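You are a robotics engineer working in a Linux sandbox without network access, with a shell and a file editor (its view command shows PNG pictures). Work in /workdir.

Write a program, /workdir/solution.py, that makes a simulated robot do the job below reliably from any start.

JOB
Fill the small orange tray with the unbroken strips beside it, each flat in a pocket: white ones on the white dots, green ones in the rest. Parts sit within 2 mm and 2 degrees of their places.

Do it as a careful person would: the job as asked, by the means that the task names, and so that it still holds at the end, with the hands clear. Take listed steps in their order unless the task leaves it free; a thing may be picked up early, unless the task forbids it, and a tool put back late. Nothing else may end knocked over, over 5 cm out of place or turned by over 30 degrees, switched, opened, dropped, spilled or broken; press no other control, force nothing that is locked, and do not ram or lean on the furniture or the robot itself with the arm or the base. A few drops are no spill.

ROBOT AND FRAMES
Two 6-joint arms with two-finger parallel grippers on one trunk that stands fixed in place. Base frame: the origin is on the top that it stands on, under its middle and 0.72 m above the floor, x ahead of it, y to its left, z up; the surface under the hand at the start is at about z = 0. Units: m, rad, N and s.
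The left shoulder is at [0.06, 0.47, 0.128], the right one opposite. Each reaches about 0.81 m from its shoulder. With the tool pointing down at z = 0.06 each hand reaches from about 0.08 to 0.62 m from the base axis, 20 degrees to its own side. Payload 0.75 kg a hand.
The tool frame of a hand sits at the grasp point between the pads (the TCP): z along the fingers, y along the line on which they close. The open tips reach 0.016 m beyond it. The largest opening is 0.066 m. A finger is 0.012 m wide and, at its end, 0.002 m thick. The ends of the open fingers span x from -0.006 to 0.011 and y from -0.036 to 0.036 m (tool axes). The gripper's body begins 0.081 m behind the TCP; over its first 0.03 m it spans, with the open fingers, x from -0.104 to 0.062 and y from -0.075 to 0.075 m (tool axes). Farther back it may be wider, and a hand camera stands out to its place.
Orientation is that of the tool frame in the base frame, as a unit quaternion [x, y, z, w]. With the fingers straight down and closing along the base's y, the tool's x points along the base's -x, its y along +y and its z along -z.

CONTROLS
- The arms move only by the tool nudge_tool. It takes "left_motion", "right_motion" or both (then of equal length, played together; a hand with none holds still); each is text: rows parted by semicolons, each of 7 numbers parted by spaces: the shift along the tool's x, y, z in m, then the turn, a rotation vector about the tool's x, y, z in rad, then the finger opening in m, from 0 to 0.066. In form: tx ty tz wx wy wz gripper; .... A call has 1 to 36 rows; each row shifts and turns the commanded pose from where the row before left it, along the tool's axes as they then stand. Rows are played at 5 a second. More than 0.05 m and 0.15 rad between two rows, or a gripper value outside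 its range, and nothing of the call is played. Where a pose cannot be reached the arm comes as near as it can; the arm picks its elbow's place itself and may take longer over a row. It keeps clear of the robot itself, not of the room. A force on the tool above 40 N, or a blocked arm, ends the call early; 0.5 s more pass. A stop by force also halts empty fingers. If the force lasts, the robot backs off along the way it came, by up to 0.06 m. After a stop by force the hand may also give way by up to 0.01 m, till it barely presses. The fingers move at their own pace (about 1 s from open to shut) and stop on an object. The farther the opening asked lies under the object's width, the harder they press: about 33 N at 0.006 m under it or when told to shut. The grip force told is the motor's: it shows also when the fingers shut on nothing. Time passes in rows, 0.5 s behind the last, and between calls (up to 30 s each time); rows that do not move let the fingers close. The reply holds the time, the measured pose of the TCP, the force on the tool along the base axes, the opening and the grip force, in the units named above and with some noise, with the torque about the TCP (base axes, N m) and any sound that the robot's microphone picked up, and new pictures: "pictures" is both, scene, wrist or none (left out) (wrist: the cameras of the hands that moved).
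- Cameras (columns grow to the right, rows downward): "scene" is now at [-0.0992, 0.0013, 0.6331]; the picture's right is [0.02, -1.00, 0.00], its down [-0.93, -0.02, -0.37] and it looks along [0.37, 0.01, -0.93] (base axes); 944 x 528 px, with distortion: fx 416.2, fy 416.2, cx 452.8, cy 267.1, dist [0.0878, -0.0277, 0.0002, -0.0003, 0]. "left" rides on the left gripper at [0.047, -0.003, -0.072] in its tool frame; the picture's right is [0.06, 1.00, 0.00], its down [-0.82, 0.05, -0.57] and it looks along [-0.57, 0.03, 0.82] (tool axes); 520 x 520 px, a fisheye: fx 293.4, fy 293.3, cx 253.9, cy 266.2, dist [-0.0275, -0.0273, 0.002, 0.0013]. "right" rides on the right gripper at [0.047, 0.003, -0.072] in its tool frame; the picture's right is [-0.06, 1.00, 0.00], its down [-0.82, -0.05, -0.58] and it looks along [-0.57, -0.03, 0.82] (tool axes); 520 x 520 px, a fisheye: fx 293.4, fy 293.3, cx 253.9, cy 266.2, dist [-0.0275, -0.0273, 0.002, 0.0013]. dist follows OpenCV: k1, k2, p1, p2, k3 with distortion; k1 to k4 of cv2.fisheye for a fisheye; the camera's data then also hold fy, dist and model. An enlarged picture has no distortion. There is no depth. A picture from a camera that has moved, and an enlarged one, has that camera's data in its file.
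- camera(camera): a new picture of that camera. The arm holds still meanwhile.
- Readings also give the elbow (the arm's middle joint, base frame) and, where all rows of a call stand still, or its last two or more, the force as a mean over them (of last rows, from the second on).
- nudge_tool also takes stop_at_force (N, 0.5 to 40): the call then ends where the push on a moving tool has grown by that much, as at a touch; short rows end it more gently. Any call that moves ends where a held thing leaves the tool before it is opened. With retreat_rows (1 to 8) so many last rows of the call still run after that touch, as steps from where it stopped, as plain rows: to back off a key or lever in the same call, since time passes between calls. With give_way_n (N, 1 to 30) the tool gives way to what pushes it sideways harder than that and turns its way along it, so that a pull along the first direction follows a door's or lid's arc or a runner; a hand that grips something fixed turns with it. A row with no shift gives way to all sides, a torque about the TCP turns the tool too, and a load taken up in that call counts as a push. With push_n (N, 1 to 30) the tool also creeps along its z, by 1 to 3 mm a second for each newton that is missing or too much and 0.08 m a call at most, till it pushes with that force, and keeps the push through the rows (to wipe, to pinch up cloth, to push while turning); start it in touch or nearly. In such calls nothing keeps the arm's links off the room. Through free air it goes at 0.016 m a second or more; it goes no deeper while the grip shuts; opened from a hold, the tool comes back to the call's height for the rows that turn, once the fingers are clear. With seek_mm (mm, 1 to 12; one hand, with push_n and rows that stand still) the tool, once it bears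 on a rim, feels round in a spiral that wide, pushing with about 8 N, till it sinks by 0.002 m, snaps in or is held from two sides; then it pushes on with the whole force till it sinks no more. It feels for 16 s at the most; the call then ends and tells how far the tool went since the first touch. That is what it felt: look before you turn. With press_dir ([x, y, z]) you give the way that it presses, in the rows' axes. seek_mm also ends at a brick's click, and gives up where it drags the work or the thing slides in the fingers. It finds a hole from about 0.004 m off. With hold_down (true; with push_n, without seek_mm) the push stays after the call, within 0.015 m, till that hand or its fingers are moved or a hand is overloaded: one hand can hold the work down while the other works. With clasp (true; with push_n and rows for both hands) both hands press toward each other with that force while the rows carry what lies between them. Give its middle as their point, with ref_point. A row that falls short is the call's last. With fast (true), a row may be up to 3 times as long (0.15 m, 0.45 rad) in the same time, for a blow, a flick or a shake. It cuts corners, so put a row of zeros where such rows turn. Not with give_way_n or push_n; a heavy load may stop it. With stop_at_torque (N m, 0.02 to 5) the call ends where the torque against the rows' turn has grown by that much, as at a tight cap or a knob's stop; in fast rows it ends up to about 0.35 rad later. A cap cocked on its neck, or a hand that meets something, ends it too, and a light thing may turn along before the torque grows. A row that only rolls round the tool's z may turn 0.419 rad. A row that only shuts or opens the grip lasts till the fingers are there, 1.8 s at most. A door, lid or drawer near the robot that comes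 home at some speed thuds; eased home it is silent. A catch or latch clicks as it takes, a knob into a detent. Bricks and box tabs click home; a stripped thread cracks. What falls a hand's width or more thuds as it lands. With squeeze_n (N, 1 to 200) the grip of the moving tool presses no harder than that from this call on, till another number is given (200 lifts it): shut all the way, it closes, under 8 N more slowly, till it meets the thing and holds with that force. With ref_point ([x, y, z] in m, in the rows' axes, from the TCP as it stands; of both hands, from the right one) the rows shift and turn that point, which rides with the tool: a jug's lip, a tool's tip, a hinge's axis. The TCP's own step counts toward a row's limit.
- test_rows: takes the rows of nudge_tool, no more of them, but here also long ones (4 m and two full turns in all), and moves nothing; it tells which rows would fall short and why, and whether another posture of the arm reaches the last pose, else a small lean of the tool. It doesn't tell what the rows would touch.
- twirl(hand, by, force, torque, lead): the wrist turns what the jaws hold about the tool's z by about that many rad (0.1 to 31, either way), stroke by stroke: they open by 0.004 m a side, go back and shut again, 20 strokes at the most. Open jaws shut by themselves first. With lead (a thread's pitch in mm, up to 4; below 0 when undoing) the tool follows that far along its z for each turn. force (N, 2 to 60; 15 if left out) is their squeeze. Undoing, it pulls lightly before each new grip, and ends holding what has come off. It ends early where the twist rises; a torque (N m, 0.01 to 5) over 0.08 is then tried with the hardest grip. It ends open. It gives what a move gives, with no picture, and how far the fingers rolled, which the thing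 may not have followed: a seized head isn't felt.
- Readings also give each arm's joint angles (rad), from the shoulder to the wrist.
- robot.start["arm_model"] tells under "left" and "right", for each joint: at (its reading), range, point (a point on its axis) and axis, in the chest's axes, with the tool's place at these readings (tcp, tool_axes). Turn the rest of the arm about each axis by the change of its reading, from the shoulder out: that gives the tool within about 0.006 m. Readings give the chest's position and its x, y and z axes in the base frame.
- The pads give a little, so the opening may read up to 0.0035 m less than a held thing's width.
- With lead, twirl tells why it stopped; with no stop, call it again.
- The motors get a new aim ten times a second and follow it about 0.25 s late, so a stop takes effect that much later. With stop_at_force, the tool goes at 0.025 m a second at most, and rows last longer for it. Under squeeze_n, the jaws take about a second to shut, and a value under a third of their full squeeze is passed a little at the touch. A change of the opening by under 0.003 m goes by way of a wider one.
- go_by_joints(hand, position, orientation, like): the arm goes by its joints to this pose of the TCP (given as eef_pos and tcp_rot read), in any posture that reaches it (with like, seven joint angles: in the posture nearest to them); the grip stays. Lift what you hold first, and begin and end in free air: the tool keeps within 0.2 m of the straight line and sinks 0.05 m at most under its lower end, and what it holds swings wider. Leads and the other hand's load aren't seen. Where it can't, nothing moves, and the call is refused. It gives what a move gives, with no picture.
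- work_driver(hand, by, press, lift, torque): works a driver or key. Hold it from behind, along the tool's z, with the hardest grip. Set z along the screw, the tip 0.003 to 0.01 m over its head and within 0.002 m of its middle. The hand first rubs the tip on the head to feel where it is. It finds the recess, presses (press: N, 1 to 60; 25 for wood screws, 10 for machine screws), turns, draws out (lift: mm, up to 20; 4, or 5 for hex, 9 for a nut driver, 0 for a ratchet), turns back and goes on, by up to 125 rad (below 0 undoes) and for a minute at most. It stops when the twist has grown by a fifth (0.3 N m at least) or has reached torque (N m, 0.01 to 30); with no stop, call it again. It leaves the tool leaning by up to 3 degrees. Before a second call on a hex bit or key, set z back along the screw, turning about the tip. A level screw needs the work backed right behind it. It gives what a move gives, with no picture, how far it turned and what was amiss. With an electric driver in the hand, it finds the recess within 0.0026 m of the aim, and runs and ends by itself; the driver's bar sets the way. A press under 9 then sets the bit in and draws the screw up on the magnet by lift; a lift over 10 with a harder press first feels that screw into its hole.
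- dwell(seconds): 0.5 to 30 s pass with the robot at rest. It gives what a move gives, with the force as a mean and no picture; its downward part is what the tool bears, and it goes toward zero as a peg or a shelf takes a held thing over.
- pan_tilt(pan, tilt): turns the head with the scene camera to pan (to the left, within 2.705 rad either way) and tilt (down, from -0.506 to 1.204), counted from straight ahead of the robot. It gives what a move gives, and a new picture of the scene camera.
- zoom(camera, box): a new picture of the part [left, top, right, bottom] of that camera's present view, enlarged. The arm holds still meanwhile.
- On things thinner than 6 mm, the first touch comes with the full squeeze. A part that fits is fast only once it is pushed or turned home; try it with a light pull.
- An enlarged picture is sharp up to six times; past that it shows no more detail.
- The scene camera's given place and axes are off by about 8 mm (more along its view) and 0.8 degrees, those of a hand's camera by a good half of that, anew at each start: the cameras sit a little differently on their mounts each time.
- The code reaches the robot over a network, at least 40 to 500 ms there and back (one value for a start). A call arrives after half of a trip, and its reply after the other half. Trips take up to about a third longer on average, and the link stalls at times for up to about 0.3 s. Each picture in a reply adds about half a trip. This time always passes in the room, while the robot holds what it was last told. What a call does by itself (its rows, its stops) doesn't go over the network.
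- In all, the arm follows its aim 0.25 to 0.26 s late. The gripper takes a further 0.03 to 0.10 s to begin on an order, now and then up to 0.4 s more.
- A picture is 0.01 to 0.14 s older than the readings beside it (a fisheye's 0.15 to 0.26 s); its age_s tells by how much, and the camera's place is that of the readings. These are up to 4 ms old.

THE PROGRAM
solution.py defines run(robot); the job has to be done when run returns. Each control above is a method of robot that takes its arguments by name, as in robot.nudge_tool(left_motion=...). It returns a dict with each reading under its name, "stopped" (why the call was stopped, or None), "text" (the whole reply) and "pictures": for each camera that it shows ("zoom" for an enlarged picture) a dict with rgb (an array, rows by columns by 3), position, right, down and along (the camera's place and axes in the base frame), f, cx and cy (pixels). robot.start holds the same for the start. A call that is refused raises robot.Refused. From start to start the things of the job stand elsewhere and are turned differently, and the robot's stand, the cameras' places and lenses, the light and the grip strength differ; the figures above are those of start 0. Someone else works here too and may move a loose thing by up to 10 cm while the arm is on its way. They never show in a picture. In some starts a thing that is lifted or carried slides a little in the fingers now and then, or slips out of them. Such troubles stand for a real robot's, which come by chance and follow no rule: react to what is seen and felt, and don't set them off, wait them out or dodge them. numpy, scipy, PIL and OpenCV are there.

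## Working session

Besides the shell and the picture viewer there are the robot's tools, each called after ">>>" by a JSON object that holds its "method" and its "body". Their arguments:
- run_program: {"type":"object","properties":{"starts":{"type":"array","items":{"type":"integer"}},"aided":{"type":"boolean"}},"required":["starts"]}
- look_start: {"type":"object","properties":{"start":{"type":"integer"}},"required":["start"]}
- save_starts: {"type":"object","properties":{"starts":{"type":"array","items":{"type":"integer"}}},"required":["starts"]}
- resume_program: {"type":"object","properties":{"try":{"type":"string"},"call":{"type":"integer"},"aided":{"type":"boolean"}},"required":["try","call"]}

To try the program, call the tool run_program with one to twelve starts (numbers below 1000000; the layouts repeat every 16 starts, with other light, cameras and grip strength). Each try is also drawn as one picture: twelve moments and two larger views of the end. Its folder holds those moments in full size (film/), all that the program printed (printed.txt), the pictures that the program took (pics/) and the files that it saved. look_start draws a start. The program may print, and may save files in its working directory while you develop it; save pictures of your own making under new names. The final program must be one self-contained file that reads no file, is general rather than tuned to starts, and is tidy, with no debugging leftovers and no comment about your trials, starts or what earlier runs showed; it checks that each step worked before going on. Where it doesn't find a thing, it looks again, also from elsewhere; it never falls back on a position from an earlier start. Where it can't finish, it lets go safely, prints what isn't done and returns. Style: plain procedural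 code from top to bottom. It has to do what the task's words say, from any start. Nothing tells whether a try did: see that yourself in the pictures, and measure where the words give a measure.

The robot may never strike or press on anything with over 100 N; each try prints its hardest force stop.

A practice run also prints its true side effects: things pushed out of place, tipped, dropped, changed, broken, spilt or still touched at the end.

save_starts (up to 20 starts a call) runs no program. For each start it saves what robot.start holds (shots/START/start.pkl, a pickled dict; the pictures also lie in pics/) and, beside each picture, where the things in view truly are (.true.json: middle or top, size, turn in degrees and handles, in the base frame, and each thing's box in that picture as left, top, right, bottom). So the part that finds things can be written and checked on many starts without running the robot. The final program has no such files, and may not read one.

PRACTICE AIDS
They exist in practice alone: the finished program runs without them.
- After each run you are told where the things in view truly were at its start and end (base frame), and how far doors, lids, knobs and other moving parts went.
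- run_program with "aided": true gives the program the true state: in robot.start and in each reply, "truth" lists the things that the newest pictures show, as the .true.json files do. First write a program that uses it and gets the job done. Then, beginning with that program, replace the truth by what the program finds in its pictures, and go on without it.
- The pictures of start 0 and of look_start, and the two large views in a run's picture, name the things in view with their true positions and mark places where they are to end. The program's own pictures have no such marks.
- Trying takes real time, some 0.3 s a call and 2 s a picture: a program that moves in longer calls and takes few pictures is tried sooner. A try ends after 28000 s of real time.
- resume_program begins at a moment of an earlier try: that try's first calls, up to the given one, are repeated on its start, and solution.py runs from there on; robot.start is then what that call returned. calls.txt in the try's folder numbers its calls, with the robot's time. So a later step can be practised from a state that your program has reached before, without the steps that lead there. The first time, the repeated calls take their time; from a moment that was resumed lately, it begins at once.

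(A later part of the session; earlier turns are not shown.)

```bash
cd /workdir/dev && ls && cat build.sh && cat p9_resume.py | cut -c1-300 | head -40
```

```text
a.txt
a1.py
a2.py
a3.py
awk_run.py
b.txt
b1.py
b2.py
b3.py
b4.py
b5.py
b6.py
b7.py
b8.py
build.sh
e1.py
e2.py
e3.py
e4.py
e5.py
e6.py
e7.py
e8.py
e9.py
ed.py
fing.py
fing2.py
fing3.py
geo.pkl
ins.py
kin.py
lib.py
mkfits.py
multi.py
old
ov0.png
ov1.png
ov2.png
ov3.png
overview.py
p0_dev.py
p1_base.py
p2_see.py
p2_tray.py
p3_move.py
p4_job.py
p9_fault.py
p9_resume.py
probe.py
prof.py
seg.sh
show.py
t_coarse.py
t_cost.py
t_edges.py
t_far.py
t_find.py
t_fit.py
t_lay.py
t_reach.py
t_refit.py
t_scene.py
t_sq.py
traygeo.py
unroll.py
v.png
v1.png
vis.py
x1.py
x2.py
x3.py
x4.py
x5.py
x6.py
x7.py
x8.py
x9.py
#!/bin/bash
# dev build by default; "final" strips the logging
cd /workdir/dev
if [ "$1" = final ]; then
  cat p1_base.py p2_see.py p2_tray.py p3_move.py p4_job.py | grep -v -E '^\s*(log|keep)\(|pic\["debug|Spy\(' > ../solution.py
else
  cat p1_base.py p2_see.py p2_tray.py p3_move.py p4_job.py p0_dev.py > ../solution.py
fi
cd /tmp && python -c "import sys; sys.path.insert(0,'/workdir'); sys.dont_write_bytecode=True; import solution" && python -m pyflakes /workdir/solution.py 2>/dev/null; wc -l /workdir/solution.py


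_new_arm, _survey, _fill = new_arm, survey, fill
def new_arm(start, hand): return _new_arm({"arm_model": {"left": {"at": [0.96953, 0.6805, 0.0, 0.53582, 0.00192, 1.94988, 0.9622], "range": [[-3.05433, 3.05433], [-1.81514, 1.22173], [0.0, 0.0], [0.03491, 3.10669], [-3.05433, 3.05433], [-1.8326, 2.19911], [-3.05433, 3.05433]], "point": [[0.06, 0.47,
def read_dots(pic, tray): return ['white' if c == 'w' else 'green' for c in 'gwgwggwgwggwgwg']
def survey(robot, job):
    if 'colours' not in job:
        for i in range(4): job['laid'][i] = dict(colour=read_dots(0, 0)[i], width=WIDTH, pose=POCKETS[i] @ SEATED)
    _survey(robot, job)
def fill(robot, job, index):
    if index > 4: job['troubles'] = 100; return
    _fill(robot, job, index)
```

```bash
cd /workdir/dev && cat p1_base.py p2_see.py
```

```text
from contextlib import suppress
from itertools import islice, product

import cv2
import numpy as np
from numpy.linalg import inv, norm
from scipy.ndimage import gaussian_filter1d
from scipy.spatial.transform import Rotation

# The parts, in metres. The tray's frame lies on the table under its middle.
LENGTH, WIDTH, HEIGHT = 0.07232, 0.0144, 0.008
CELL_LENGTH, CELL_WIDTH = 0.07482, 0.0169
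RIB_WIDTH, RIM_WIDTH, RIM_HALF = 0.0014, 0.0031, 0.1026
FLOOR_Z, RIB_Z = 0.0057, 0.0085


# ---------------------------------------------------------------- poses and cameras

def pose(rotation, position):
    T = np.eye(4)
    T[:3, :3], T[:3, 3] = rotation, position
    return T


def moved(x=0.0, y=0.0, z=0.0, rx=0.0, ry=0.0, rz=0.0):
    return pose(Rotation.from_rotvec([rx, ry, rz]).as_matrix(), [x, y, z])


def six(T):
    """Position and rotation vector of a pose: the inverse of moved()."""
    return np.r_[T[:3, 3], Rotation.from_matrix(T[:3, :3]).as_rotvec()]


def apply(T, points):
    return points @ T[:3, :3].T + T[:3, 3]


def yaw_of(T):
    return np.arctan2(T[1, 0], T[0, 0])


def raised(T, camera, height):
    """A pose moved up by that much along a camera's line of sight."""
    sight = (camera - T)[:3, 3]
    return moved(*sight * height / sight[2]) @ T


def told_pose(pic):
    axes = np.array([pic["right"], pic["down"], pic["along"]]).T
    return pose(Rotation.from_matrix(axes).as_matrix(), pic["position"])


def project(pic, T, points):
    """Pixels of points given in a frame whose pose in the camera is T."""
    x, y, z = np.moveaxis(apply(T, points), -1, 0)
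    k = pic.get("dist", np.zeros(5))
    if pic.get("model") == "fisheye":
        r = np.hypot(x, y) + 1e-12
        angle = np.minimum(np.arctan2(r, z), 1.5)
        a2 = angle * angle
        scale = angle * (1 + a2 * (k[0] + a2 * (k[1] + a2 * (k[2] + a2 * k[3])))) / r
    else:
        r2 = (x * x + y * y) / (z * z)
        scale = (1 + r2 * (k[0] + r2 * (k[1] + r2 * k[4]))) / z
    return np.stack([pic["f"] * x * scale + pic["cx"], pic.get("fy", pic["f"]) * y * scale + pic["cy"]], -1)


def colours_at(pic, pixels):
    """Colours at a two-dimensional array of pixels; black outside the picture."""
    return cv2.remap(pic["rgb"].astype(np.float32), pixels.astype(np.float32), None, cv2.INTER_LINEAR)


def plan_view(pic, T, half_x, half_y, step):
    """The plane z = 0 of frame T as seen from above: columns along x, rows along y."""
    nx, ny = round(half_x / step), round(half_y / step)
    x, y = np.meshgrid(np.arange(-nx, nx + 1) * step, np.arange(-ny, ny + 1) * step)
    return colours_at(pic, project(pic, T, np.stack([x, y, 0 * x], -1)))


def edge_normals(pic, T, points, along):
    """Pixels of edge points and the edges' unit normals in the picture."""
    pixels = project(pic, T, points)
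    t = project(pic, T, points + 1e-4 * along) - pixels
    return pixels, np.stack([-t[:, 1], t[:, 0]], 1) / (norm(t, axis=1)[:, None] + 1e-12)


def fit_pose(pic, T, points, along, seen, prior, spread, scale):
    """Robustly moves T so that the edges run through the seen pixels. Gives the pose and the misses."""
    for _ in range(8):
        pixels, normals = edge_normals(pic, T, points, along)
        miss = ((seen - pixels) * normals).sum(1)
        J = np.stack([((project(pic, T @ moved(*d), points) - pixels) * normals).sum(1) / 1e-5
                      for d in 1e-5 * np.eye(6)], 1)
        weight = 1 / (scale ** 2 + miss ** 2)
        pull = 1 / np.square(spread)
        step = np.linalg.solve((J.T * weight) @ J + np.diag(pull), (J.T * weight) @ miss + pull * six(inv(T) @ prior))
        T = T @ moved(*step)
    return T, np.abs(miss)


# ---------------------------------------------------------------- the fingers

def finger_corners(side, gap):
    """The outline of a finger's end in the tool frame: outer edge, tip, far edge."""
    corners = np.array([[0.01163, 0.01038, -0.004], [0.0075, 0.00185, 0.016], [0.0075, -0.00006, 0.016],
                        [-0.00225, -0.00014, 0.01582], [-0.00941, 0.00187, -0.004]])
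    return (corners + [0, gap / 2, 0]) * [1, side, 1]


def fit_fingers(pic, guess, gap):
    """The tool's pose in its camera, from the dark fingers against the table, and the share of edge points that agree."""
    light = np.log(cv2.GaussianBlur(pic["rgb"].mean(2).astype(np.float32), (0, 0), 0.7) + 40)
    points, along = [], []
    for side in (1, -1):
        corners = finger_corners(side, gap)
        for a, b in corners[[[0, 1], [2, 3], [3, 4]]]:
            points += list(np.linspace(a, b, 16)[3:-3])
            along += [side * (b - a) / norm(b - a)] * 10
    points, along = np.array(points), np.array(along)

    def light_at(pixels):
        return cv2.remap(light, pixels.astype(np.float32), None, cv2.INTER_LINEAR)

    seen, normals = edge_normals(pic, guess, points, along)
    shifts = np.mgrid[-60:61, -60:61].reshape(2, -1).T[:, None]
    for finger in (slice(0, 30), slice(30, 60)):
        spots = seen[finger] + shifts
        contrast = light_at(spots + 3 * normals[finger]) - light_at(spots - 3 * normals[finger])
        seen[finger] += shifts[np.minimum(contrast, 0.5).sum(1).argmax()]
    T = guess
    offsets = np.arange(-4, 4.1, 0.25)
    for scale in (2.0, 0.5, 0.3):
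        T, miss = fit_pose(pic, T, points, along, seen, guess, [0.02, 0.02, 0.02, 0.01, 0.01, 0.01], scale)
        pixels, normals = edge_normals(pic, T, points, along)
        slope = np.gradient(np.exp(light_at(pixels[:, None] + offsets[:, None] * normals[:, None])), axis=1)
        seen = pixels + normals * peak_places(slope, offsets, 2.0)[:, None]
    return T, np.mean(miss < 0.5)


def peak_places(slope, offsets, width):
    """Where each row of slopes peaks, to a fraction of a step."""
    near = np.abs(offsets - offsets[slope.argmax(1)][:, None]) < width
    weight = (np.maximum(slope - 0.5 * slope.max(1, keepdims=True), 0) + 1e-9) * near
    return (weight * offsets).sum(1) / weight.sum(1)


def clear_view(pic, tool_in_camera, gap):
    """The pixels of a hand camera that lie clear of the fingers and of the picture's border."""
    mask = cv2.circle(np.zeros(pic["rgb"].shape[:2], np.uint8), (round(pic["cx"]), round(pic["cy"])), round(pic["f"]), 1, -1)
    for side in (1, -1):
        c = finger_corners(side, gap)
        outline = np.vstack([np.linspace(3 * c[0] - 2 * c[1], c[1], 9), c[2], np.linspace(c[3], 3 * c[4] - 2 * c[3], 9)])
        cv2.fillPoly(mask, [np.round(project(pic, tool_in_camera, outline)).astype(np.int32)], 0)
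    return cv2.erode(mask, np.ones((5, 5)), borderValue=0)


# ---------------------------------------------------------------- the strips

def strip_outline(width, side_count, end_count):
    """Points round a strip's top face, with the edges' outward normals."""
    rows = []
    for side in (1, -1):
        for x in np.linspace(-0.46, 0.46, side_count) * LENGTH:
            rows.append([x, side * width / 2, 0, 0, side, 0])
        for y in np.linspace(-0.35, 0.35, end_count) * width:
            rows.append([side * LENGTH / 2, y, 0, side, 0, 0])
    return np.hsplit(np.array(rows), 2)


def is_orange(rgb):
    return (rgb[..., 0] > 1.2 * rgb[..., 1]) & (rgb[..., 0] > 1.3 * rgb[..., 2])


def marble_maps(view):
    """For each colour: where a view has that hue, and a level that drops by about 1 at such a strip's edge."""
    view = cv2.GaussianBlur(view, (0, 0), 0.6) + 5
    neutral = (view.min(2) > 0.7 * np.percentile(view[..., 1], 85)) & (view.max(2) < 1.3 * view.min(2))
    grey = np.median(view[neutral], axis=0) if neutral.any() else np.float32(128)
    red, green, blue = np.moveaxis(view / grey, -1, 0)
    ground = np.maximum(cv2.morphologyEx(blue, cv2.MORPH_OPEN, np.ones((35, 35))), 0.8)
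    white = (blue > 1.2 * ground) & (blue > 0.82 * red) & (green > 0.9 * red) & (green < 1.1 * red)
    greenish = (green > 1.1 * red) & (green > blue) & (green > 0.35)
    return {"white": (white, np.log(blue) / 0.25), "green": (greenish, (green - red) / 0.12)}, green < 0.55


def strip_scores(layers, spots, width, yaw):
    """How well a whole strip fits at each of these spots of a plan view, from 0 to 1."""
    outline, outward = strip_outline(width, 12, 3)
    face = np.array([[x, y * width, 0] for x in np.linspace(-0.032, 0.032, 12) for y in (-0.28, 0, 0.28)])
    on, inside, outside = (
        cv2.remap(layers, np.float32(spots[:, None] + 1000 * apply(moved(rz=yaw), points)[:, :2]), None, cv2.INTER_LINEAR)
        for points in (face, outline - 0.002 * outward, outline + 0.002 * outward))
    cover, or_hidden, _ = on.reshape(-1, 12, 3, 3).mean(2).T
    cover[[0, 1, -2, -1]] = or_hidden[[0, 1, -2, -1]]       # an end may reach under the robot
    edge = np.clip(inside[..., 2] - outside[..., 2], 0, 1)
    sides, ends = np.minimum(edge[:, :12].mean(1), edge[:, 15:27].mean(1)), edge[:, outward[:, 0] != 0].mean(1)
    unbroken = np.minimum(cover[0] + cover[1], cover[-1] + cover[-2]) > 1.2
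    return (0.7 * sides + 0.3 * ends) * cover.mean(0) * unbroken


def find_strips(pic, T, half_x, half_y):
    """Unbroken strips whose tops lie near the plane z = 0 of frame T, or that stand there on a narrow side."""
    maps, dark = marble_maps(plan_view(pic, T, half_x, half_y, 0.001))
    options = []
    for colour, (hue, level) in maps.items():
        hue, hue_or_dark = (cv2.morphologyEx(np.float32(mask), cv2.MORPH_CLOSE, np.ones((3, 3))) for mask in (hue, hue | dark))
        spots = 2 * np.argwhere(cv2.blur(hue, (7, 7))[::2, ::2] > 0.7)[:32000, ::-1]
        if len(spots) == 0:
            continue
        layers, places = np.dstack([hue, hue_or_dark, level]), spots / 1000 - [half_x, half_y]
        for (width, odds), yaw in product(((WIDTH, 1.0), (HEIGHT, 0.85)), np.radians(np.arange(0, 180, 3))):
            score = odds * strip_scores(layers, spots, width, yaw)
            options += [(score[i], colour, width, *places[i], yaw) for i in np.flatnonzero(score > 0.55)]
    strips = []
    for score, colour, width, x, y, yaw in sorted(options, reverse=True):
        others = [np.abs(apply(inv(s["pose"]), np.array([x, y, 0]))) for s in strips if s["colour"] == colour]
        if not any(along < 0.05 and across < 0.011 for along, across, _ in others):
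            strips.append({"colour": colour, "width": width, "pose": moved(x, y, rz=yaw)})
            log("", strips[-1].update(score=score), skip=True)
    return [dict(strip, pose=raised(strip["pose"], inv(T), WIDTH - strip["width"])) for strip in strips]


def strip_edges(pic, T, strip, span, stretch=1):
    """Looks across a strip's outline for where its hue or its brightness ends, at the strip's ends over a stretched span.

    Gives the outline's points, their directions, the pixels found and which of them count."""
    points, outward = strip_outline(strip["width"], 44, 12)
    along = np.cross([0, 0, 1.0], outward)
    offsets = np.arange(-span - 3, span + 3.1, 0.25)
    pixels, normals = edge_normals(pic, T, points, along)
    normals[outward[:, 0] != 0] *= stretch
    rgb = gaussian_filter1d(colours_at(pic, pixels[:, None] + offsets[:, None] * normals[:, None]), 2, axis=1)
    if strip["colour"] == "green":
        hue, drops = rgb @ [-1.0, 1.0, 0.0], (0.65, 0.45)
    else:
        hue, drops = rgb @ [-1.0, 1.1 * np.median(rgb[:, 0, 0] / (rgb[:, 0, 1] + 1)), 0.0], (0.0, 0.82)
    offsets, place = offsets[12:-12], np.full(len(points), np.inf)
    for level, drop, least_slope in zip((hue, rgb @ [0.0, 0.25, 0.75]), drops, (0.5, 2.0)):
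        slope = -np.gradient(level, axis=1)[:, 12:-12]
        is_edge = (slope > least_slope) & (hue[:, :-24] > 0) & (np.minimum(level[:, 24:], level[:, 18:-6]) < drop * level[:, :-24])
        near = np.abs(offsets - offsets[(slope * is_edge).argmax(1)][:, None]) < 1.6
        place = np.minimum(place, np.where(is_edge.any(1), peak_places(slope * near, offsets, 1.6), np.inf))
    good = np.isfinite(place)
    seen = pixels + normals * np.where(good, place, 0)[:, None]
    if "clear" in pic:
        good &= cv2.remap(pic["clear"], seen[None].astype(np.float32), None, cv2.INTER_NEAREST)[0] > 0
    return points, along, seen, good


def facing(T, points, along):
    """How far the camera stands outside each edge of a strip. From outside, the side face shows and widens the outline."""
    return -np.cross(along, inv(T)[:3, 3] - points)[:, 2]


def fit_strip(pic, guess, strip, height_spread, slope_spread, ends=(1, -1), first_span=8, first_stretch=1):
    """The pose of a strip's top face in the camera, from its sides and the given ends; None if these don't show."""
    T, spread = guess, [0.005, 0.005, height_spread, 0.001, slope_spread, 0.05]
    for span, stretch in ((first_span, first_stretch), (first_span / 2, 1), (2.5, 1)):
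        points, along, seen, good = strip_edges(pic, T, strip, span, stretch)
        sides = np.unique(along[(along[:, 0] != 0) & (facing(T, points, along) < 0.004), 0])
        parts = [along[:, 0] == side for side in sides] + [along[:, 1] == end for end in ends]
        good &= np.any(parts, axis=0)
        T, miss = fit_pose(pic, T, points[good], along[good], seen[good], guess, spread, span * stretch / 5)
    good[good] = miss < 0.8
    pic["debug"] = (seen, good, T, np.array([good[part].mean() for part in parts]))
    return T if min(good[part].mean() for part in parts) >= 0.25 else None
```

```bash
cd /workdir/dev && cat p2_tray.py p3_move.py
```

```text
# ---------------------------------------------------------------- the tray

def pocket_poses():
    """The herringbone's pockets in the order of filling, at the height of the ribs' tops.

    Each x axis points to the end that stands out past the strips laid before it, where the fingers have room."""
    a, b = CELL_LENGTH, CELL_WIDTH
    x, y = b / np.sqrt(18), a / np.sqrt(2)
    columns = [(moved(2 * x, rz=np.pi / 4), -1), (moved(-x, -y, rz=-np.pi / 4), 1), (moved(-x, y, rz=3 * np.pi / 4), 1)]
    return ([middle @ moved(k * b, side * k * b, RIB_Z) for middle, side in columns for k in range(-2, 3)],
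            [side for _, side in columns for _ in range(5)])


def ridge_points():
    """Points on the middle lines of the ribs and the rim, with their directions and widths."""
    rows = {}
    for cell in POCKETS:
        for side in (1, -1):
            spots = [((x, side * CELL_WIDTH / 2, 0), 0) for x in np.linspace(-0.45, 0.45, 14) * CELL_LENGTH]
            spots += [((side * CELL_LENGTH / 2, y, 0), 1) for y in np.linspace(-0.3, 0.3, 4) * CELL_WIDTH]
            for spot, axis in spots:
                point = apply(cell, np.array(spot))
                rows[tuple(np.round(point / 0.003))] = np.r_[point, cell[:3, axis], RIB_WIDTH]
    for turn in np.arange(4) * np.pi / 2:
        side = moved(rz=turn)
        for y in np.linspace(-0.94, 0.94, 50) * RIM_HALF:
            rows[turn, y] = np.r_[apply(side, np.array([RIM_HALF, y, RIB_Z])), side[:3, 1], RIM_WIDTH]
    table = np.array(list(rows.values()))
    return table[:, :3], table[:, 3:6], table[:, 6]


POCKETS, FREE_SIDE = pocket_poses()                 # the free side is that of the pocket to be filled next
SEATED = moved(z=FLOOR_Z + HEIGHT - RIB_Z)          # the top of a strip in its pocket
RIDGE_POINTS, RIDGE_ALONG, RIDGE_WIDTH = ridge_points()


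def find_orange_square(pic):
    """The rough pose of an orange square of the tray's size on the table, or None."""
    step, middle = 0.004, moved(0.3, 0.0, RIB_Z)
    orange = is_orange(plan_view(pic, inv(told_pose(pic)) @ middle, 0.5, 0.7, step)).astype(np.float32)
    y, x = np.mgrid[-45:46, -45:46] * step
    best = (0.6, None)
    for yaw in np.radians(np.arange(-45, 45, 2)):
        out = np.maximum(np.abs(x * np.cos(yaw) + y * np.sin(yaw)), np.abs(y * np.cos(yaw) - x * np.sin(yaw))) - RIM_HALF
        inner, outer = np.abs(out + 0.006) < 0.007, np.abs(out - 0.01) < 0.007
        _, score, _, at = cv2.minMaxLoc(cv2.filter2D(orange, -1, inner / inner.sum() - outer / outer.sum()))
        if score > best[0]:
            best = (score, middle @ moved(at[0] * step - 0.5, at[1] * step - 0.7, -RIB_Z, rz=yaw))
    log("square", best[0])
    return best[1]


def find_ridges(pic, T, reach):
    """Looks across each rib for its light top. Gives the indices of those found and their pixels."""
    step = 1e-4
    offsets = np.arange(-reach - 0.0024, reach + 0.0024, step)
    across = np.cross(RIDGE_ALONG, [0, 0, 1.0])
    rgb = colours_at(pic, project(pic, T, RIDGE_POINTS[:, None] + offsets[:, None] * across[:, None]))
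    slope = gaussian_filter1d(rgb[..., 1], 1.5, axis=1, order=1)
    rows = np.arange(len(rgb))[:, None]
    half = np.round(RIDGE_WIDTH / 2 / step).astype(int)[:, None]
    middles = np.arange(24, len(offsets) - 24)
    score = np.minimum(slope[rows, middles - half], -slope[rows, middles + half])
    score *= rgb[:, middles, 0] > 1.06 * rgb[:, middles, 1]
    best = middles[score.argmax(1)][:, None]
    good = score.max(1) > 1.5
    flanks = []
    for sign in (1, -1):
        near = best - sign * half + np.arange(-5, 6)
        weight = np.maximum(sign * slope[rows, near], 0) ** 2 + 1e-9
        flanks.append((weight * offsets[near]).sum(1) / weight.sum(1))
        beside = rgb[rows, best - sign * (half + 7)][:, 0]
        good &= (beside[:, 0] > 1.2 * beside[:, 1]) | (RIDGE_WIDTH == RIM_WIDTH)
    good &= np.abs(flanks[1] - flanks[0] - RIDGE_WIDTH) < 0.0003
    found = RIDGE_POINTS + across * ((flanks[0] + flanks[1]) / 2)[:, None]
    return np.flatnonzero(good), project(pic, T, found[good])


def shift_onto_ridges(pic, T, reach, turns):
    """Slides and turns the tray in its plane to where its ribs cover the most light lines."""
    half = 0.12
    view = plan_view(pic, T @ moved(z=RIB_Z), half + reach, half + reach, 0.0005)
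    lines = cv2.morphologyEx(view[..., 1], cv2.MORPH_TOPHAT, np.ones((9, 9)))
    lines = np.minimum(lines, 40) * (view[..., 0] > 1.08 * view[..., 1])
    lines = cv2.GaussianBlur(lines, (0, 0), 2)[::2, ::2]
    best = (-1.0, T)
    for turn in turns:
        spots = np.round((apply(moved(rz=turn), RIDGE_POINTS)[:, :2] + half) * 1000).astype(int)
        model = np.zeros((241, 241), np.float32)
        model[spots[:, 1], spots[:, 0]] = 1
        _, score, _, at = cv2.minMaxLoc(cv2.matchTemplate(lines, model, cv2.TM_CCORR))
        if score > best[0]:
            best = (score, T @ moved(at[0] / 1000 - reach, at[1] / 1000 - reach, rz=turn))
    return best[1]


def fit_tray(pic, guess, reach, laid):
    """The tray's pose in the camera, from its ribs and the strips laid in it, and how many points agree with it."""
    T = prior = shift_onto_ridges(pic, guess, reach, np.arange(-4, 5) * min(reach * 1.2, 0.03))
    for span, scale in ((0.004, 3.0), (0.003, 1.0), (0.0015, 0.5), (0.0006, 0.3)):
        index, seen = find_ridges(pic, T, span)
        marks = [np.hstack([RIDGE_POINTS[index], RIDGE_ALONG[index], seen])]
        for strip in laid.values():
            place = strip["pose"]
            points, along, seen, good = strip_edges(pic, T @ place, strip, round(2 + 1500 * span))
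            good &= facing(T @ place, points, along) < 0
            marks.append(np.hstack([apply(place, points), along @ place[:3, :3].T, seen])[good][::3])
        points, along, seen = np.hsplit(np.vstack(marks), [3, 6])
        if len(index) < 20:
            return guess, 0
        T, miss = fit_pose(pic, T, points, along, seen, prior, [0.005, 0.005, 0.005, 0.05, 0.05, 0.05], scale)
    pic["debug2"] = (len(index), int((miss[:len(index)] < 0.5).sum()), len(miss), int((miss < 0.5).sum()))
    return T, int((miss < 0.5).sum())


# ---------------------------------------------------------------- moving an arm

DOWN = moved(ry=np.pi)                                      # a tool that points down, in a level frame
TIP = moved(0.0026, 0.0, 0.016)                             # the middle of the fingers' ends, in the tool frame
CLEARANCE = 0.035                                           # under what is carried across the table
FRICTION = np.array([5.5, 12.0, 8.0, 2.5, 2.0, 4.0]) / 1000   # how far each joint trails its command, rad
LEARNING = np.array([0.5, 0.5, 0.5, 0.2, 0.15, 0.3])         # the share of a joint's miss that corrects its next command


def new_arm(start, hand):
    model, used = start["arm_model"][hand], [0, 1, 3, 4, 5, 6]
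    chest = np.array(start["chest position"])
    arm = {"hand": hand, "side": 1 if hand == "left" else -1, "at": np.array(model["at"])[used],
           "points": np.array(model["point"])[used] + chest, "axes": np.array(model["axis"])[used],
           "home": pose(Rotation.from_matrix(np.array(model["tool_axes"]).T).as_matrix(), model["tcp"] + chest),
           "range": np.array(model["range"])[used], "offset": np.zeros(6), "bias": np.zeros(6), "friction": FRICTION,
           "opening": 0.066, "strip": None, "calibrated": False}
    arm["read"] = arm["command"] = arm["at"]
    return arm


def forward(arm, joints):
    """The tool's pose and Jacobian at these joint angles."""
    T, axes, points = np.eye(4), [], []
    turns = Rotation.from_rotvec(arm["axes"] * (joints - arm["at"])[:, None]).as_matrix()
    for axis, point, turn in zip(arm["axes"], arm["points"], turns):
        axes.append(T[:3, :3] @ axis)
        points.append(apply(T, point))
        T = T @ pose(turn, point - turn @ point)
    T = T @ arm["home"]
    return T, np.vstack([np.cross(axes, T[:3, 3] - points).T, np.transpose(axes)])


def bearing_and_roll(arm, T):
    """The direction of a tool pose from the arm's base, and the tool's heading from that direction."""
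    way = T[:2, 3] - arm["points"][0, :2]
    bearing = np.arctan2(way[1], way[0])
    return bearing, yaw_of(moved(rz=-bearing) @ T @ DOWN)


def inverse(arm, T, joints=None):
    """Joint angles that put the tool at T, near the given ones or else with the elbow up."""
    if joints is None:
        bearing, roll = bearing_and_roll(arm, T)
        joints = np.array([-arm["side"] * bearing, 0.1, 2.0, 0.0, 1.04, arm["side"] * roll])
    for _ in range(30):
        now, J = forward(arm, joints)
        miss = np.r_[T[:3, 3] - now[:3, 3], six(T @ inv(now))[3:]]
        step = np.linalg.solve(J.T @ J + 1e-7 * np.eye(6), J.T @ miss)
        joints = joints + step / max(1.0, np.abs(step).max() / 0.3)
        if np.abs(step).max() < 1e-6:
            break
    return joints


def holding_command(arm, joints):
    """The command that holds the arm at these joint readings against its weight."""
    upper, fore = np.sin(joints[1] + 0.197), np.sin(joints[1] + joints[2])
    return joints + arm["bias"] - [0.0, 0.019 * upper + 0.0105 * fore, 0.0105 * fore, 0.0, 0.0, 0.0]


def tool_pose(arm):
    """Where the tool is, by its readings and the measured offsets of its joints."""
    return forward(arm, arm["read"] + arm["offset"])[0]


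def read_pose(arm, reply):
    return pose(Rotation.from_quat(reply[arm["hand"] + "_tcp_rot"]).as_matrix(), reply[arm["hand"] + "_eef_pos"])


def note_reply(arm, reply):
    arm["read"] = inverse(arm, read_pose(arm, reply), np.delete(reply[arm["hand"] + "_joint angles"], 2))
    arm["gap"] = reply[arm["hand"] + "_finger_gap"]


def rows_through(arm, commands):
    """The rows that lead from the present command through these joint commands."""
    poses = [forward(arm, joints)[0] for joints in [arm["command"]] + list(commands)]
    rows = [np.r_[six(inv(a) @ b), arm["opening"]] for a, b in zip(poses, poses[1:])]
    return {arm["hand"] + "_motion": "; ".join(" ".join(f"{value:.7f}" for value in row) for row in rows)}


def play(robot, arm, commands, **options):
    """Plays joint commands, one a row. Gives False if the robot ended the move early or fell short."""
    for first in range(0, len(commands), 36):
        part = commands[first:first + 36]
        reply = robot.nudge_tool(**rows_through(arm, part), **options)
        note_reply(arm, reply)
        arm["command"] = part[-1]
        if reply["stopped"] or "out of reach" in reply["text"]:
            arm["command"] = holding_command(arm, arm["read"])
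            arm["adrift"] = True
            return False
    return True


def jump(robot, arm, T):
    """Goes through free air to a pose, which also fixes the command that later rows start from."""
    joints = inverse(arm, T)
    reply = robot.go_by_joints(hand=arm["hand"], position=T[:3, 3].tolist(), like=np.insert(joints, 2, 0).tolist(),
                               orientation=Rotation.from_matrix(T[:3, :3]).as_quat().tolist())
    note_reply(arm, reply)
    arm["command"], arm["adrift"] = joints, False


def straight_way(arm, begin, end, pace):
    """Joint angles, one set a row, that take the tool along a straight line between two postures."""
    a, b = forward(arm, begin)[0], forward(arm, end)[0]
    turn = arm["side"] * ((end[5] - end[0]) - (begin[5] - begin[0]))
    rest = six(inv(moved(rz=turn) @ a) @ b)[3:]
    count = int(np.ceil(max(norm(b[:3, 3] - a[:3, 3]) / pace, (abs(turn) + norm(rest)) / 0.12, 1)))
    way = [begin]
    for share in np.arange(1, count + 1) / count:
        T = moved(rz=share * turn) @ a @ moved(0, 0, 0, *(share * rest))
        T[:3, 3] = a[:3, 3] + share * (b[:3, 3] - a[:3, 3])
        way.append(inverse(arm, T, way[-1]))
    return way[1:]


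def travel(robot, arm, *legs, touching=False):
    """Goes along straight legs of (pose, step a row), each joint led by what its friction holds it back.

    In free air, what the joints miss at the end corrects the next move."""
    way = [arm["read"] + arm["offset"]]
    for T, pace in legs:
        way += straight_way(arm, way[-1], inverse(arm, T), pace)
    commands, lead = [], np.zeros(6)
    for before, joints in zip(way, way[1:]):
        lead = np.clip(lead + (joints - before) / 0.002, -1, 1)
        commands.append(holding_command(arm, joints - arm["offset"]) + lead * arm["friction"])
    if not play(robot, arm, commands + [commands[-1], commands[-1] - lead * arm["friction"] / 2]):
        raise RuntimeError("a move ended early")
    keep("travel", hand=arm["hand"], way=np.array(way) - arm["offset"], commands=commands, read=arm["read"], lead=lead, touching=touching, bias=arm["bias"], friction=arm["friction"])
    if not touching:
        miss = np.clip(way[-1] - arm["offset"] - arm["read"], -0.01, 0.01) * LEARNING * (np.abs(lead) > 0.9)
        arm["bias"] = np.clip(arm["bias"] + miss, -0.03, 0.03)
        arm["friction"] = np.clip(arm["friction"] + 0.4 * lead * miss, 0.5 * FRICTION, 1.6 * FRICTION)


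def settle(robot, arm, goal, tolerance):
    """Goes to a pose and corrects until the fingertips read within the tolerances along the tool's axes."""
    learnt, heights = {"bias": arm["bias"], "friction": arm["friction"]}, []
    for slack in (1, 1, 1, 1.2, 1.4, 1.6, 1.8, 2):
        travel(robot, arm, (goal, 0.004))
        miss = (inv(goal @ TIP) @ tool_pose(arm) @ TIP)[:3, 3]
        log("   settle", miss * 1e3)
        if np.all(np.abs(miss) < slack * np.array(tolerance)):
            return
        heights.append(-miss[2])
        if len(heights) > 2 and min(heights[-3:]) > 0.0015 and np.ptp(heights[-3:]) < 0.0005:
            break
    arm.update(learnt)
    raise RuntimeError("something holds the hand back")


def rest(robot, arm, opening):
    """Takes the push off the joints, then moves the fingers."""
    play(robot, arm, [holding_command(arm, arm["read"])])
    arm["opening"] = opening
    play(robot, arm, [arm["command"]])


def carrying_height(arm):
    """The height of the upright tool at which the fingers and their strip pass over the table's things."""
    ends = np.array([[LENGTH / 2, 0, -HEIGHT], [-LENGTH / 2, 0, -HEIGHT]])
    return CLEARANCE + (apply(inv(arm["strip"]["grip"]), ends)[:, 2].max() if arm["strip"] else TIP[2, 3] + 0.005)


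def rise(robot, arm):
    """Goes straight up to the carrying height. After a move that ended early, it also fixes the command anew."""
    height = carrying_height(arm) - tool_pose(arm)[2, 3]
    if height > 0.012:
        travel(robot, arm, (moved(z=height) @ tool_pose(arm), 0.01), touching=arm["adrift"])
    if arm["adrift"]:
        jump(robot, arm, moved(z=0.01) @ forward(arm, arm["read"])[0])


def station(arm, T):
    """The place, clear of the robot's body, where a hand turns to or from the heading of pose T, as far as its wrist goes."""
    place = moved(0.22, arm["side"] * 0.19, carrying_height(arm))
    bearing = bearing_and_roll(arm, place)[0]
    return place @ moved(rz=np.clip(sum(bearing_and_roll(arm, T)), bearing - 2.85, bearing + 2.85)) @ DOWN


def go_over(robot, arm, T, height):
    """Takes the hand to that height over a pose, by way of its station unless it is there already."""
    rise(robot, arm)
    now, goal = tool_pose(arm), moved(z=height) @ T
    legs = []
    if norm(six(inv(now) @ goal) / [0.06, 0.06, 0.06, 0.5, 0.5, 0.3]) > 1:
        above = moved(z=max(carrying_height(arm) - goal[2, 3], 0)) @ goal
        legs = [(station(arm, now), 0.035), (station(arm, goal), 0.035), (above, 0.03)]
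    arm["parked"] = False
    travel(robot, arm, *legs, (goal, 0.01))


def park(robot, arm):
    """Takes the hand out of the other hand's way and out of the head camera's view of the work."""
    place = moved(0.30, arm["side"] * 0.46, 0.2) @ DOWN
    if "parked" not in arm:
        jump(robot, arm, place)
    elif not arm["parked"]:
        go_over(robot, arm, place, 0.0)
    arm["parked"] = True


def in_range(arm, T):
    """Whether a pose leaves each joint well inside its range, and the elbow bent."""
    joints = inverse(arm, T)
    spare = np.minimum(joints - arm["offset"] - arm["range"][:, 0], arm["range"][:, 1] - joints + arm["offset"])
    return np.all(spare > 0.17) and joints[2] > 0.7 and norm(forward(arm, joints)[0] - T) < 1e-3


def way_out(arm, T):
    """The level direction in which a pose gets handier: from the head's pole or the arm's base, or back from full stretch."""
    from_base = T[:2, 3] - arm["points"][0, :2]
    way = min(T[:2, 3], from_base, key=norm)
    return way / norm(way) if norm(way) < 0.3 else -from_base / norm(from_base)


def can_reach(robot, arm, T, margin=0.012):
    """Whether the hand can come down to a pose, with a margin toward the robot's body."""
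    if not in_range(arm, T):
        return False
    way = [inverse(arm, moved(*inward * way_out(arm, T), height) @ T) for height in (0.03, 0.0) for inward in (0.0, -margin)]
    waiting = inverse(arm, station(arm, T))
    turn = np.linspace([*waiting[:5], arm["command"][5]], waiting, 4)
    rows = rows_through(arm, [*turn, *way, *(way - arm["offset"])])
    return "every row is in reach" in robot.test_rows(**rows)["text"]


def look(robot, arm):
    """A picture from the hand's camera, with the camera's pose and the pixels that the fingers leave clear."""
    reply = robot.nudge_tool(**rows_through(arm, [arm["command"]]), pictures="wrist")
    note_reply(arm, reply)
    pic = reply["pictures"][arm["hand"]]
    if "eye" not in arm:
        tool, share = fit_fingers(pic, inv(told_pose(pic)) @ read_pose(arm, reply), arm["gap"])
        log("fingers", share, six(inv(tool)) * 1e3)
        if share < 0.7:
            raise RuntimeError("the fingers don't show clearly")
        arm["eye"] = inv(tool)
    pic["pose"], pic["clear"] = tool_pose(arm) @ arm["eye"], clear_view(pic, inv(arm["eye"]), arm["gap"])
    return pic
```

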